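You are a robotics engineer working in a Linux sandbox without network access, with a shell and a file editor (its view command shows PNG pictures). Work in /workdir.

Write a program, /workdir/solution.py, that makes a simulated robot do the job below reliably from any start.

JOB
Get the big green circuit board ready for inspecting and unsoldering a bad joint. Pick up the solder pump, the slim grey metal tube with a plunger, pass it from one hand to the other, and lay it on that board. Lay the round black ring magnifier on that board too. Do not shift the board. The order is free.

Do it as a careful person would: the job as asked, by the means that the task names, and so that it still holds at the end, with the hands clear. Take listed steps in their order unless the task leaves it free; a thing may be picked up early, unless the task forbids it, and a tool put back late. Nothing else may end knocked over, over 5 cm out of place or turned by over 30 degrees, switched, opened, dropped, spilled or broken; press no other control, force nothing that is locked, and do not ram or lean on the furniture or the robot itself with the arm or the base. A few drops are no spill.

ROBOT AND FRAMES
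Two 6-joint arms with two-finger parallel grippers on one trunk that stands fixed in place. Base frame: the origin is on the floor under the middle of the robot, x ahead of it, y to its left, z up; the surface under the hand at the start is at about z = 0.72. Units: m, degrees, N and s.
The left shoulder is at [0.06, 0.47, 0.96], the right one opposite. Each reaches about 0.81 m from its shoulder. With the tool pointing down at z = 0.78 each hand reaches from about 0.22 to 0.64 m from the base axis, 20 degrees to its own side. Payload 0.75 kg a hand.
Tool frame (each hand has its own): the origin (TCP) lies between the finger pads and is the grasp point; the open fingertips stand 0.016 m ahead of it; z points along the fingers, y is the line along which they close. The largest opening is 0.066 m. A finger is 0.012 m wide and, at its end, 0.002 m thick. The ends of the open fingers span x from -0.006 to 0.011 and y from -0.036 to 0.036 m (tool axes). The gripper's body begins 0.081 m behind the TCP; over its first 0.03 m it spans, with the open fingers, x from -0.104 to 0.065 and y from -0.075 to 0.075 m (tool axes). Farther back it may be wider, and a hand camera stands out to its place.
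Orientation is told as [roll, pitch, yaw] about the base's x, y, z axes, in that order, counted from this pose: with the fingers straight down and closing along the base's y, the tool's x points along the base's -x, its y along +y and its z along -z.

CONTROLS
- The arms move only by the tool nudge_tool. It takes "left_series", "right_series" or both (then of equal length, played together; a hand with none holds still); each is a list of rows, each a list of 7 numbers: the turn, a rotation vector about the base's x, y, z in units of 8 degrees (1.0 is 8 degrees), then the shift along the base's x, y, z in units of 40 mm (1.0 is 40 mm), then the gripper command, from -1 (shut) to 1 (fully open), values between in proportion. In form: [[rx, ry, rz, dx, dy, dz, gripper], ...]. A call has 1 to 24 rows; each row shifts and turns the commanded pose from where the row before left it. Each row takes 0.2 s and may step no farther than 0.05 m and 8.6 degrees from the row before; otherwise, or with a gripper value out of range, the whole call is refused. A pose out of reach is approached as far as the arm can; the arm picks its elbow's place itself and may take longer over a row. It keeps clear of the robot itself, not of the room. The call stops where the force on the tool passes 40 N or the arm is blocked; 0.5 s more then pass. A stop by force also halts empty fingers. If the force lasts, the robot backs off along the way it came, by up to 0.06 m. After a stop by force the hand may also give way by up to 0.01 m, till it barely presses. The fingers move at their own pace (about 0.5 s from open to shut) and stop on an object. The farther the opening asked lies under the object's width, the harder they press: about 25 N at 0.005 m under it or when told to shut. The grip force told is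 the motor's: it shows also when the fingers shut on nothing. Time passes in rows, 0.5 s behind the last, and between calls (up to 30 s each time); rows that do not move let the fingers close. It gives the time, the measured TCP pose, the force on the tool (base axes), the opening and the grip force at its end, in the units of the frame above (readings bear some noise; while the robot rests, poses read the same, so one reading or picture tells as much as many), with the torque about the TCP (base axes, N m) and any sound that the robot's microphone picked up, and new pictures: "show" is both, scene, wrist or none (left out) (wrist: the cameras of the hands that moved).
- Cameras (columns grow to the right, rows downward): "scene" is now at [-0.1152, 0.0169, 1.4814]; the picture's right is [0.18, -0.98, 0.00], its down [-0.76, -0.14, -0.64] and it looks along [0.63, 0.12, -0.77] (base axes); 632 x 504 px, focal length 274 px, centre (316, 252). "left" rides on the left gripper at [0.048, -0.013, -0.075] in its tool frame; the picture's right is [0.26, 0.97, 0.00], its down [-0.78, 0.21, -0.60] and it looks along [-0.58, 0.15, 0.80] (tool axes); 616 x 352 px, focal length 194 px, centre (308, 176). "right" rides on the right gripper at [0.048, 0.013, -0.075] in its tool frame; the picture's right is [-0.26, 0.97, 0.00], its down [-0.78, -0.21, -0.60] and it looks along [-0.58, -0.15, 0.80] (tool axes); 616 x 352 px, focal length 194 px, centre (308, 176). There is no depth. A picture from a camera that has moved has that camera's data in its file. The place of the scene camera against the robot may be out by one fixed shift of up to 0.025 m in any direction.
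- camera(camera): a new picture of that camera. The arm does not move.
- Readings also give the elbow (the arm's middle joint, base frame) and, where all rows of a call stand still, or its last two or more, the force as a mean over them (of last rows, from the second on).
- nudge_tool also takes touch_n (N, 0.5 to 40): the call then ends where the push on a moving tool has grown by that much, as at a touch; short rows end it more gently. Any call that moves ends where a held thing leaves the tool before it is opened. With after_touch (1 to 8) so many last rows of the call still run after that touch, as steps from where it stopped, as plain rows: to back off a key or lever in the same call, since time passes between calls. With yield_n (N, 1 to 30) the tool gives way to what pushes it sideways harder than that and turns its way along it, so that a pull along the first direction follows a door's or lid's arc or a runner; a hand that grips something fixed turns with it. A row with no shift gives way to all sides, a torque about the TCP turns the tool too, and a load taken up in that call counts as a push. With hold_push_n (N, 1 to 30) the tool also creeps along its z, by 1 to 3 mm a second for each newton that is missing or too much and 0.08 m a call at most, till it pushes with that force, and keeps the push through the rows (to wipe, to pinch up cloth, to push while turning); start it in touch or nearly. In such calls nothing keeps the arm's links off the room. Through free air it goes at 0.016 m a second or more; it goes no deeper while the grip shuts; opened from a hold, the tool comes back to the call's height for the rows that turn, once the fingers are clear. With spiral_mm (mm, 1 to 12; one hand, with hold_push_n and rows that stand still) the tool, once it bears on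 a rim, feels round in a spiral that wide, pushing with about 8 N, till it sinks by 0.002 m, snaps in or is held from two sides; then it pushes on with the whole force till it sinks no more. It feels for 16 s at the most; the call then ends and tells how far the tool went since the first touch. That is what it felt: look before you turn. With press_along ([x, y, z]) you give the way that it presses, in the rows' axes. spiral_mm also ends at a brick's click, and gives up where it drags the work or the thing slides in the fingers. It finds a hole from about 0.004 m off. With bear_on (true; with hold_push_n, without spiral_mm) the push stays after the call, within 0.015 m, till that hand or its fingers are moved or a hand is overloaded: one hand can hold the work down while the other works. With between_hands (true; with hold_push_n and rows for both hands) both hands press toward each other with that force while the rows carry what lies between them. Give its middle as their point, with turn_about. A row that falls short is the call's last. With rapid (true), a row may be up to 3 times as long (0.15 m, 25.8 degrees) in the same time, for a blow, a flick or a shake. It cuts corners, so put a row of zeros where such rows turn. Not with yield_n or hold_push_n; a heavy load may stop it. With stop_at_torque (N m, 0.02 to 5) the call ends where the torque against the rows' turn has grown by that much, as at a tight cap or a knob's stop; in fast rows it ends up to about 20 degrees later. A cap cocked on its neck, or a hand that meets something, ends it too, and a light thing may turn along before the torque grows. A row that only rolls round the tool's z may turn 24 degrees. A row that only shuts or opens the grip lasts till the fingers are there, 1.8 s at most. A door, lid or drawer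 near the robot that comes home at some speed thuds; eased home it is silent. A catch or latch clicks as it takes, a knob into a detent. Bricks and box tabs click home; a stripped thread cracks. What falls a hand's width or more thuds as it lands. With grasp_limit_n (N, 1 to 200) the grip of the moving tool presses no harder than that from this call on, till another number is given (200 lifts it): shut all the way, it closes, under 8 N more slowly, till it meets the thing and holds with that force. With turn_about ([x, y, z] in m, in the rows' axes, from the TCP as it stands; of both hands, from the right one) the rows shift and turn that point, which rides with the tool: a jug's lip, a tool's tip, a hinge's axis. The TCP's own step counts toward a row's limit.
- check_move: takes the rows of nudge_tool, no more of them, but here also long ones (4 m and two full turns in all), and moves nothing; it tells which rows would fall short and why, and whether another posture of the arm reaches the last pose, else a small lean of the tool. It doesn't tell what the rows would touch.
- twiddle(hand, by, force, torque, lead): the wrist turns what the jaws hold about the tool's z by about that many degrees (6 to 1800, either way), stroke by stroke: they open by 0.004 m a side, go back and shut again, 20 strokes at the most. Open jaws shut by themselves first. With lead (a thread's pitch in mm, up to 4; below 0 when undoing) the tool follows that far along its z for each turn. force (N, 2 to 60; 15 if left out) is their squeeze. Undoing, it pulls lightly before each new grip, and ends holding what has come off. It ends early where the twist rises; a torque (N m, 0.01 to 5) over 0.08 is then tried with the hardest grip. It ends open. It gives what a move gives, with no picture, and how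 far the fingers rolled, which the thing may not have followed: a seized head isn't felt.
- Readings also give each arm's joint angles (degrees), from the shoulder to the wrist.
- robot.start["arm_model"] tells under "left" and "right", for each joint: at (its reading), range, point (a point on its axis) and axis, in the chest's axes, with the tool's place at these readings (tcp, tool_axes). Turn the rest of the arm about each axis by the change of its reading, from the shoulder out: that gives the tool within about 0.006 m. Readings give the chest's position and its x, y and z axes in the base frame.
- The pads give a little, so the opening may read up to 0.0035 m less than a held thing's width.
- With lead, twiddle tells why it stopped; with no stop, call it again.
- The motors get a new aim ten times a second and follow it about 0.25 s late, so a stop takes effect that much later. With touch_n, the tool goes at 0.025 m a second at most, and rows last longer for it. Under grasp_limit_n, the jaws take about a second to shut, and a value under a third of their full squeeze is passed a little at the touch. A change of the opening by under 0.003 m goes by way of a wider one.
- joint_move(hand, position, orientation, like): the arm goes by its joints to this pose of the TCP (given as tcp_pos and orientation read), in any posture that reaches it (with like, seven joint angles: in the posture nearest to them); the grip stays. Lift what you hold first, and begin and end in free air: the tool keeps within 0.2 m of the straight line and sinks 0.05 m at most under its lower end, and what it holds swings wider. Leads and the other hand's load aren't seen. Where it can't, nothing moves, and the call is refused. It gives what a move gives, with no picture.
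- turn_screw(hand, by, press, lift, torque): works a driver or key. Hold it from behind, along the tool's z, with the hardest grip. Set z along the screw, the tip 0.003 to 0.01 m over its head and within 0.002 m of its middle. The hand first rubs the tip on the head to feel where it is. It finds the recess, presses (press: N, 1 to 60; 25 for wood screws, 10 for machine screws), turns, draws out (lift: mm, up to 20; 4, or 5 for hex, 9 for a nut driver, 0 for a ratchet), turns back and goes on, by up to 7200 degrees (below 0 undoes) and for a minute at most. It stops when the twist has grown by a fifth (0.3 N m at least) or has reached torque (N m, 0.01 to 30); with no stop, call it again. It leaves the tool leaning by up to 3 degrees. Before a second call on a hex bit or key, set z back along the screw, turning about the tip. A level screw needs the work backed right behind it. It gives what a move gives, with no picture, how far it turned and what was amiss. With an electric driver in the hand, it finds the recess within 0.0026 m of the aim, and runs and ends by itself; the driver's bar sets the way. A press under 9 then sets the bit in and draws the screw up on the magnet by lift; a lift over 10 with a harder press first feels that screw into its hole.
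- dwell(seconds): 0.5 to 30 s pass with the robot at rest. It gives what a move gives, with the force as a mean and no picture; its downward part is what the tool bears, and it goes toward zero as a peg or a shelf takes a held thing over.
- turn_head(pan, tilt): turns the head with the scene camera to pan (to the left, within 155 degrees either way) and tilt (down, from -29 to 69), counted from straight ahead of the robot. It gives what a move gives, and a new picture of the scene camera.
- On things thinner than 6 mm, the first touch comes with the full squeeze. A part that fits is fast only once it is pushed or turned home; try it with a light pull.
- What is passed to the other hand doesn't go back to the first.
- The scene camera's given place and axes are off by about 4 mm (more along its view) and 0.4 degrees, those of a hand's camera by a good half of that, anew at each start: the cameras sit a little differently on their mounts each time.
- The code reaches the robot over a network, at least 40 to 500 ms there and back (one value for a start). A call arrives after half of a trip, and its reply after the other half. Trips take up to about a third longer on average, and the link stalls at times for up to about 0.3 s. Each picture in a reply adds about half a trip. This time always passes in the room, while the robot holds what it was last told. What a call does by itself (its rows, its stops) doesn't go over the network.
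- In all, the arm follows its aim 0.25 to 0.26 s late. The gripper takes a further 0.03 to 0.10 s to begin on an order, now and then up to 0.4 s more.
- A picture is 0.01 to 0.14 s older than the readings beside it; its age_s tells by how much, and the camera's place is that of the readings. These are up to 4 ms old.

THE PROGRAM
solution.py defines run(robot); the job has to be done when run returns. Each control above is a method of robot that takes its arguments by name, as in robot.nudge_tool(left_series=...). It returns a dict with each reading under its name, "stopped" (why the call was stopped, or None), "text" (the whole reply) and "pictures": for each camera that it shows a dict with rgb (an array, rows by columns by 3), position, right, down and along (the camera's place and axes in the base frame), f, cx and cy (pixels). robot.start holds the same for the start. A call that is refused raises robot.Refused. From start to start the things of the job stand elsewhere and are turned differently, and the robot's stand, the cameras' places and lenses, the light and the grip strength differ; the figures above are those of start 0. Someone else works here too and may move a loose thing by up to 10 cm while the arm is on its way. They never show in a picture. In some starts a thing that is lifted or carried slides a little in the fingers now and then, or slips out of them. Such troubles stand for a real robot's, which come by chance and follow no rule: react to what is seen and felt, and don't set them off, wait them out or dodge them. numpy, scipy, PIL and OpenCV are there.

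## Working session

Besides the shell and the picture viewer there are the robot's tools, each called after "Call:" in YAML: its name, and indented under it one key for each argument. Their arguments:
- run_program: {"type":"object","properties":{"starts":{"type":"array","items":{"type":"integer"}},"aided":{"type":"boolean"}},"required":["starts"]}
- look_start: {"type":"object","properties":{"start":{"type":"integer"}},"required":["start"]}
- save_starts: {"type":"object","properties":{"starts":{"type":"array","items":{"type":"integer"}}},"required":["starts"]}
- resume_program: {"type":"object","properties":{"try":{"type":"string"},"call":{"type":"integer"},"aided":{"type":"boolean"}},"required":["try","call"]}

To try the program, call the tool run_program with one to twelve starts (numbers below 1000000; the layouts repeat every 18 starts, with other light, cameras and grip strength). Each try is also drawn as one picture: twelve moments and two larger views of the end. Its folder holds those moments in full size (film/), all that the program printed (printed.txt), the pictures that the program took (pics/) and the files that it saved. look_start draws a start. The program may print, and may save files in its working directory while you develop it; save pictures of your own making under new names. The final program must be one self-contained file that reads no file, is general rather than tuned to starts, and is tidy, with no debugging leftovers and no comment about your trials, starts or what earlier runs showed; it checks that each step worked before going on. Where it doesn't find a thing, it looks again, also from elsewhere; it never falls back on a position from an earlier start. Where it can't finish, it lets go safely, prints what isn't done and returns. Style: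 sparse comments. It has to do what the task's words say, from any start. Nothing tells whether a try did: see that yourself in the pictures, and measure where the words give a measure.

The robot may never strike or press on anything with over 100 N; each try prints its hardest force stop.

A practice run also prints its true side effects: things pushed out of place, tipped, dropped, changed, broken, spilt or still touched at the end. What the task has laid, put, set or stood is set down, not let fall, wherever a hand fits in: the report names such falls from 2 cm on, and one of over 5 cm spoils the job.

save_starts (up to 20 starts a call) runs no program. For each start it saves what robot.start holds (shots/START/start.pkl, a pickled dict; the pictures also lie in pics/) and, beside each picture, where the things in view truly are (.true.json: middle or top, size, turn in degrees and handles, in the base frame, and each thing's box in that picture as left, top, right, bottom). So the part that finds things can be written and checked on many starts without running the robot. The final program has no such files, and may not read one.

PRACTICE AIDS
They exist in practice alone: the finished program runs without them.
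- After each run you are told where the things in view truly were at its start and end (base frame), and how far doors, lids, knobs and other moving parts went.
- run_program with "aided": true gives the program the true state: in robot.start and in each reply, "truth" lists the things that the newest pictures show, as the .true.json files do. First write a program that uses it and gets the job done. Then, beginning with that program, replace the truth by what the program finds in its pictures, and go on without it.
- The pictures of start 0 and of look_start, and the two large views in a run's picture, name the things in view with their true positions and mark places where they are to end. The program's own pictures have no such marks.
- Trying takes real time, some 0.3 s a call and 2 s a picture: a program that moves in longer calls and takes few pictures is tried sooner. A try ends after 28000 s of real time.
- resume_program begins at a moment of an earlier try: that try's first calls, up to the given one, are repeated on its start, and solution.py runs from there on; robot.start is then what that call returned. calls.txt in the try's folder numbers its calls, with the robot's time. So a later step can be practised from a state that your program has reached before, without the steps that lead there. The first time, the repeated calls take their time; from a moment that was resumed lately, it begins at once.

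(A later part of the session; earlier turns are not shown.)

View /workdir/dev/hand037.png

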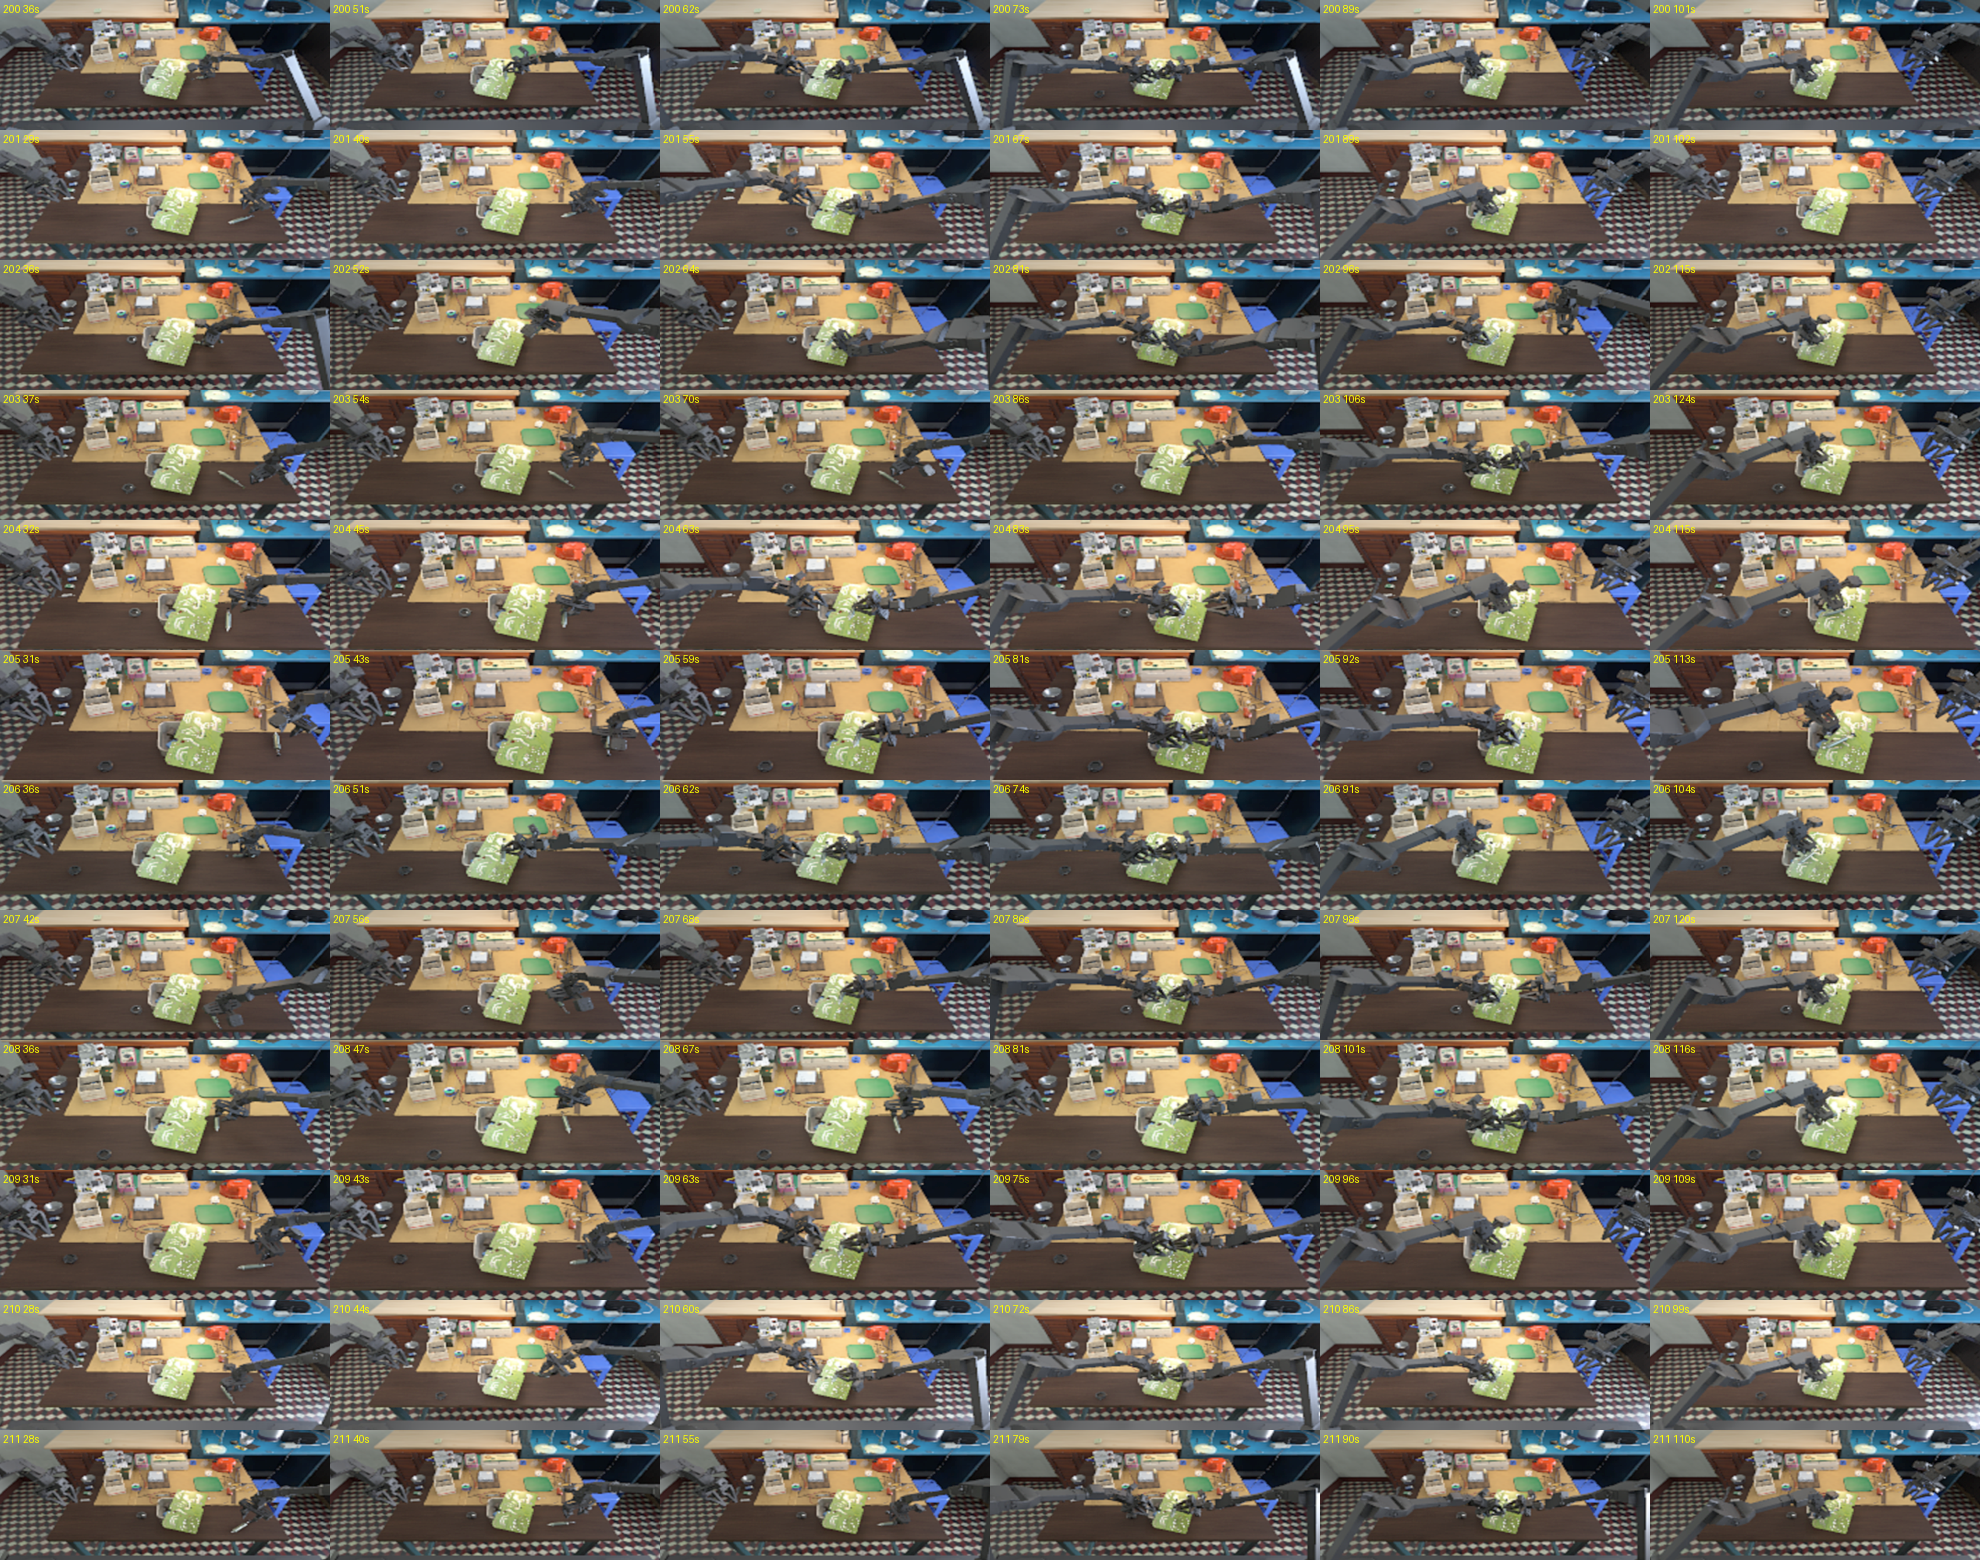

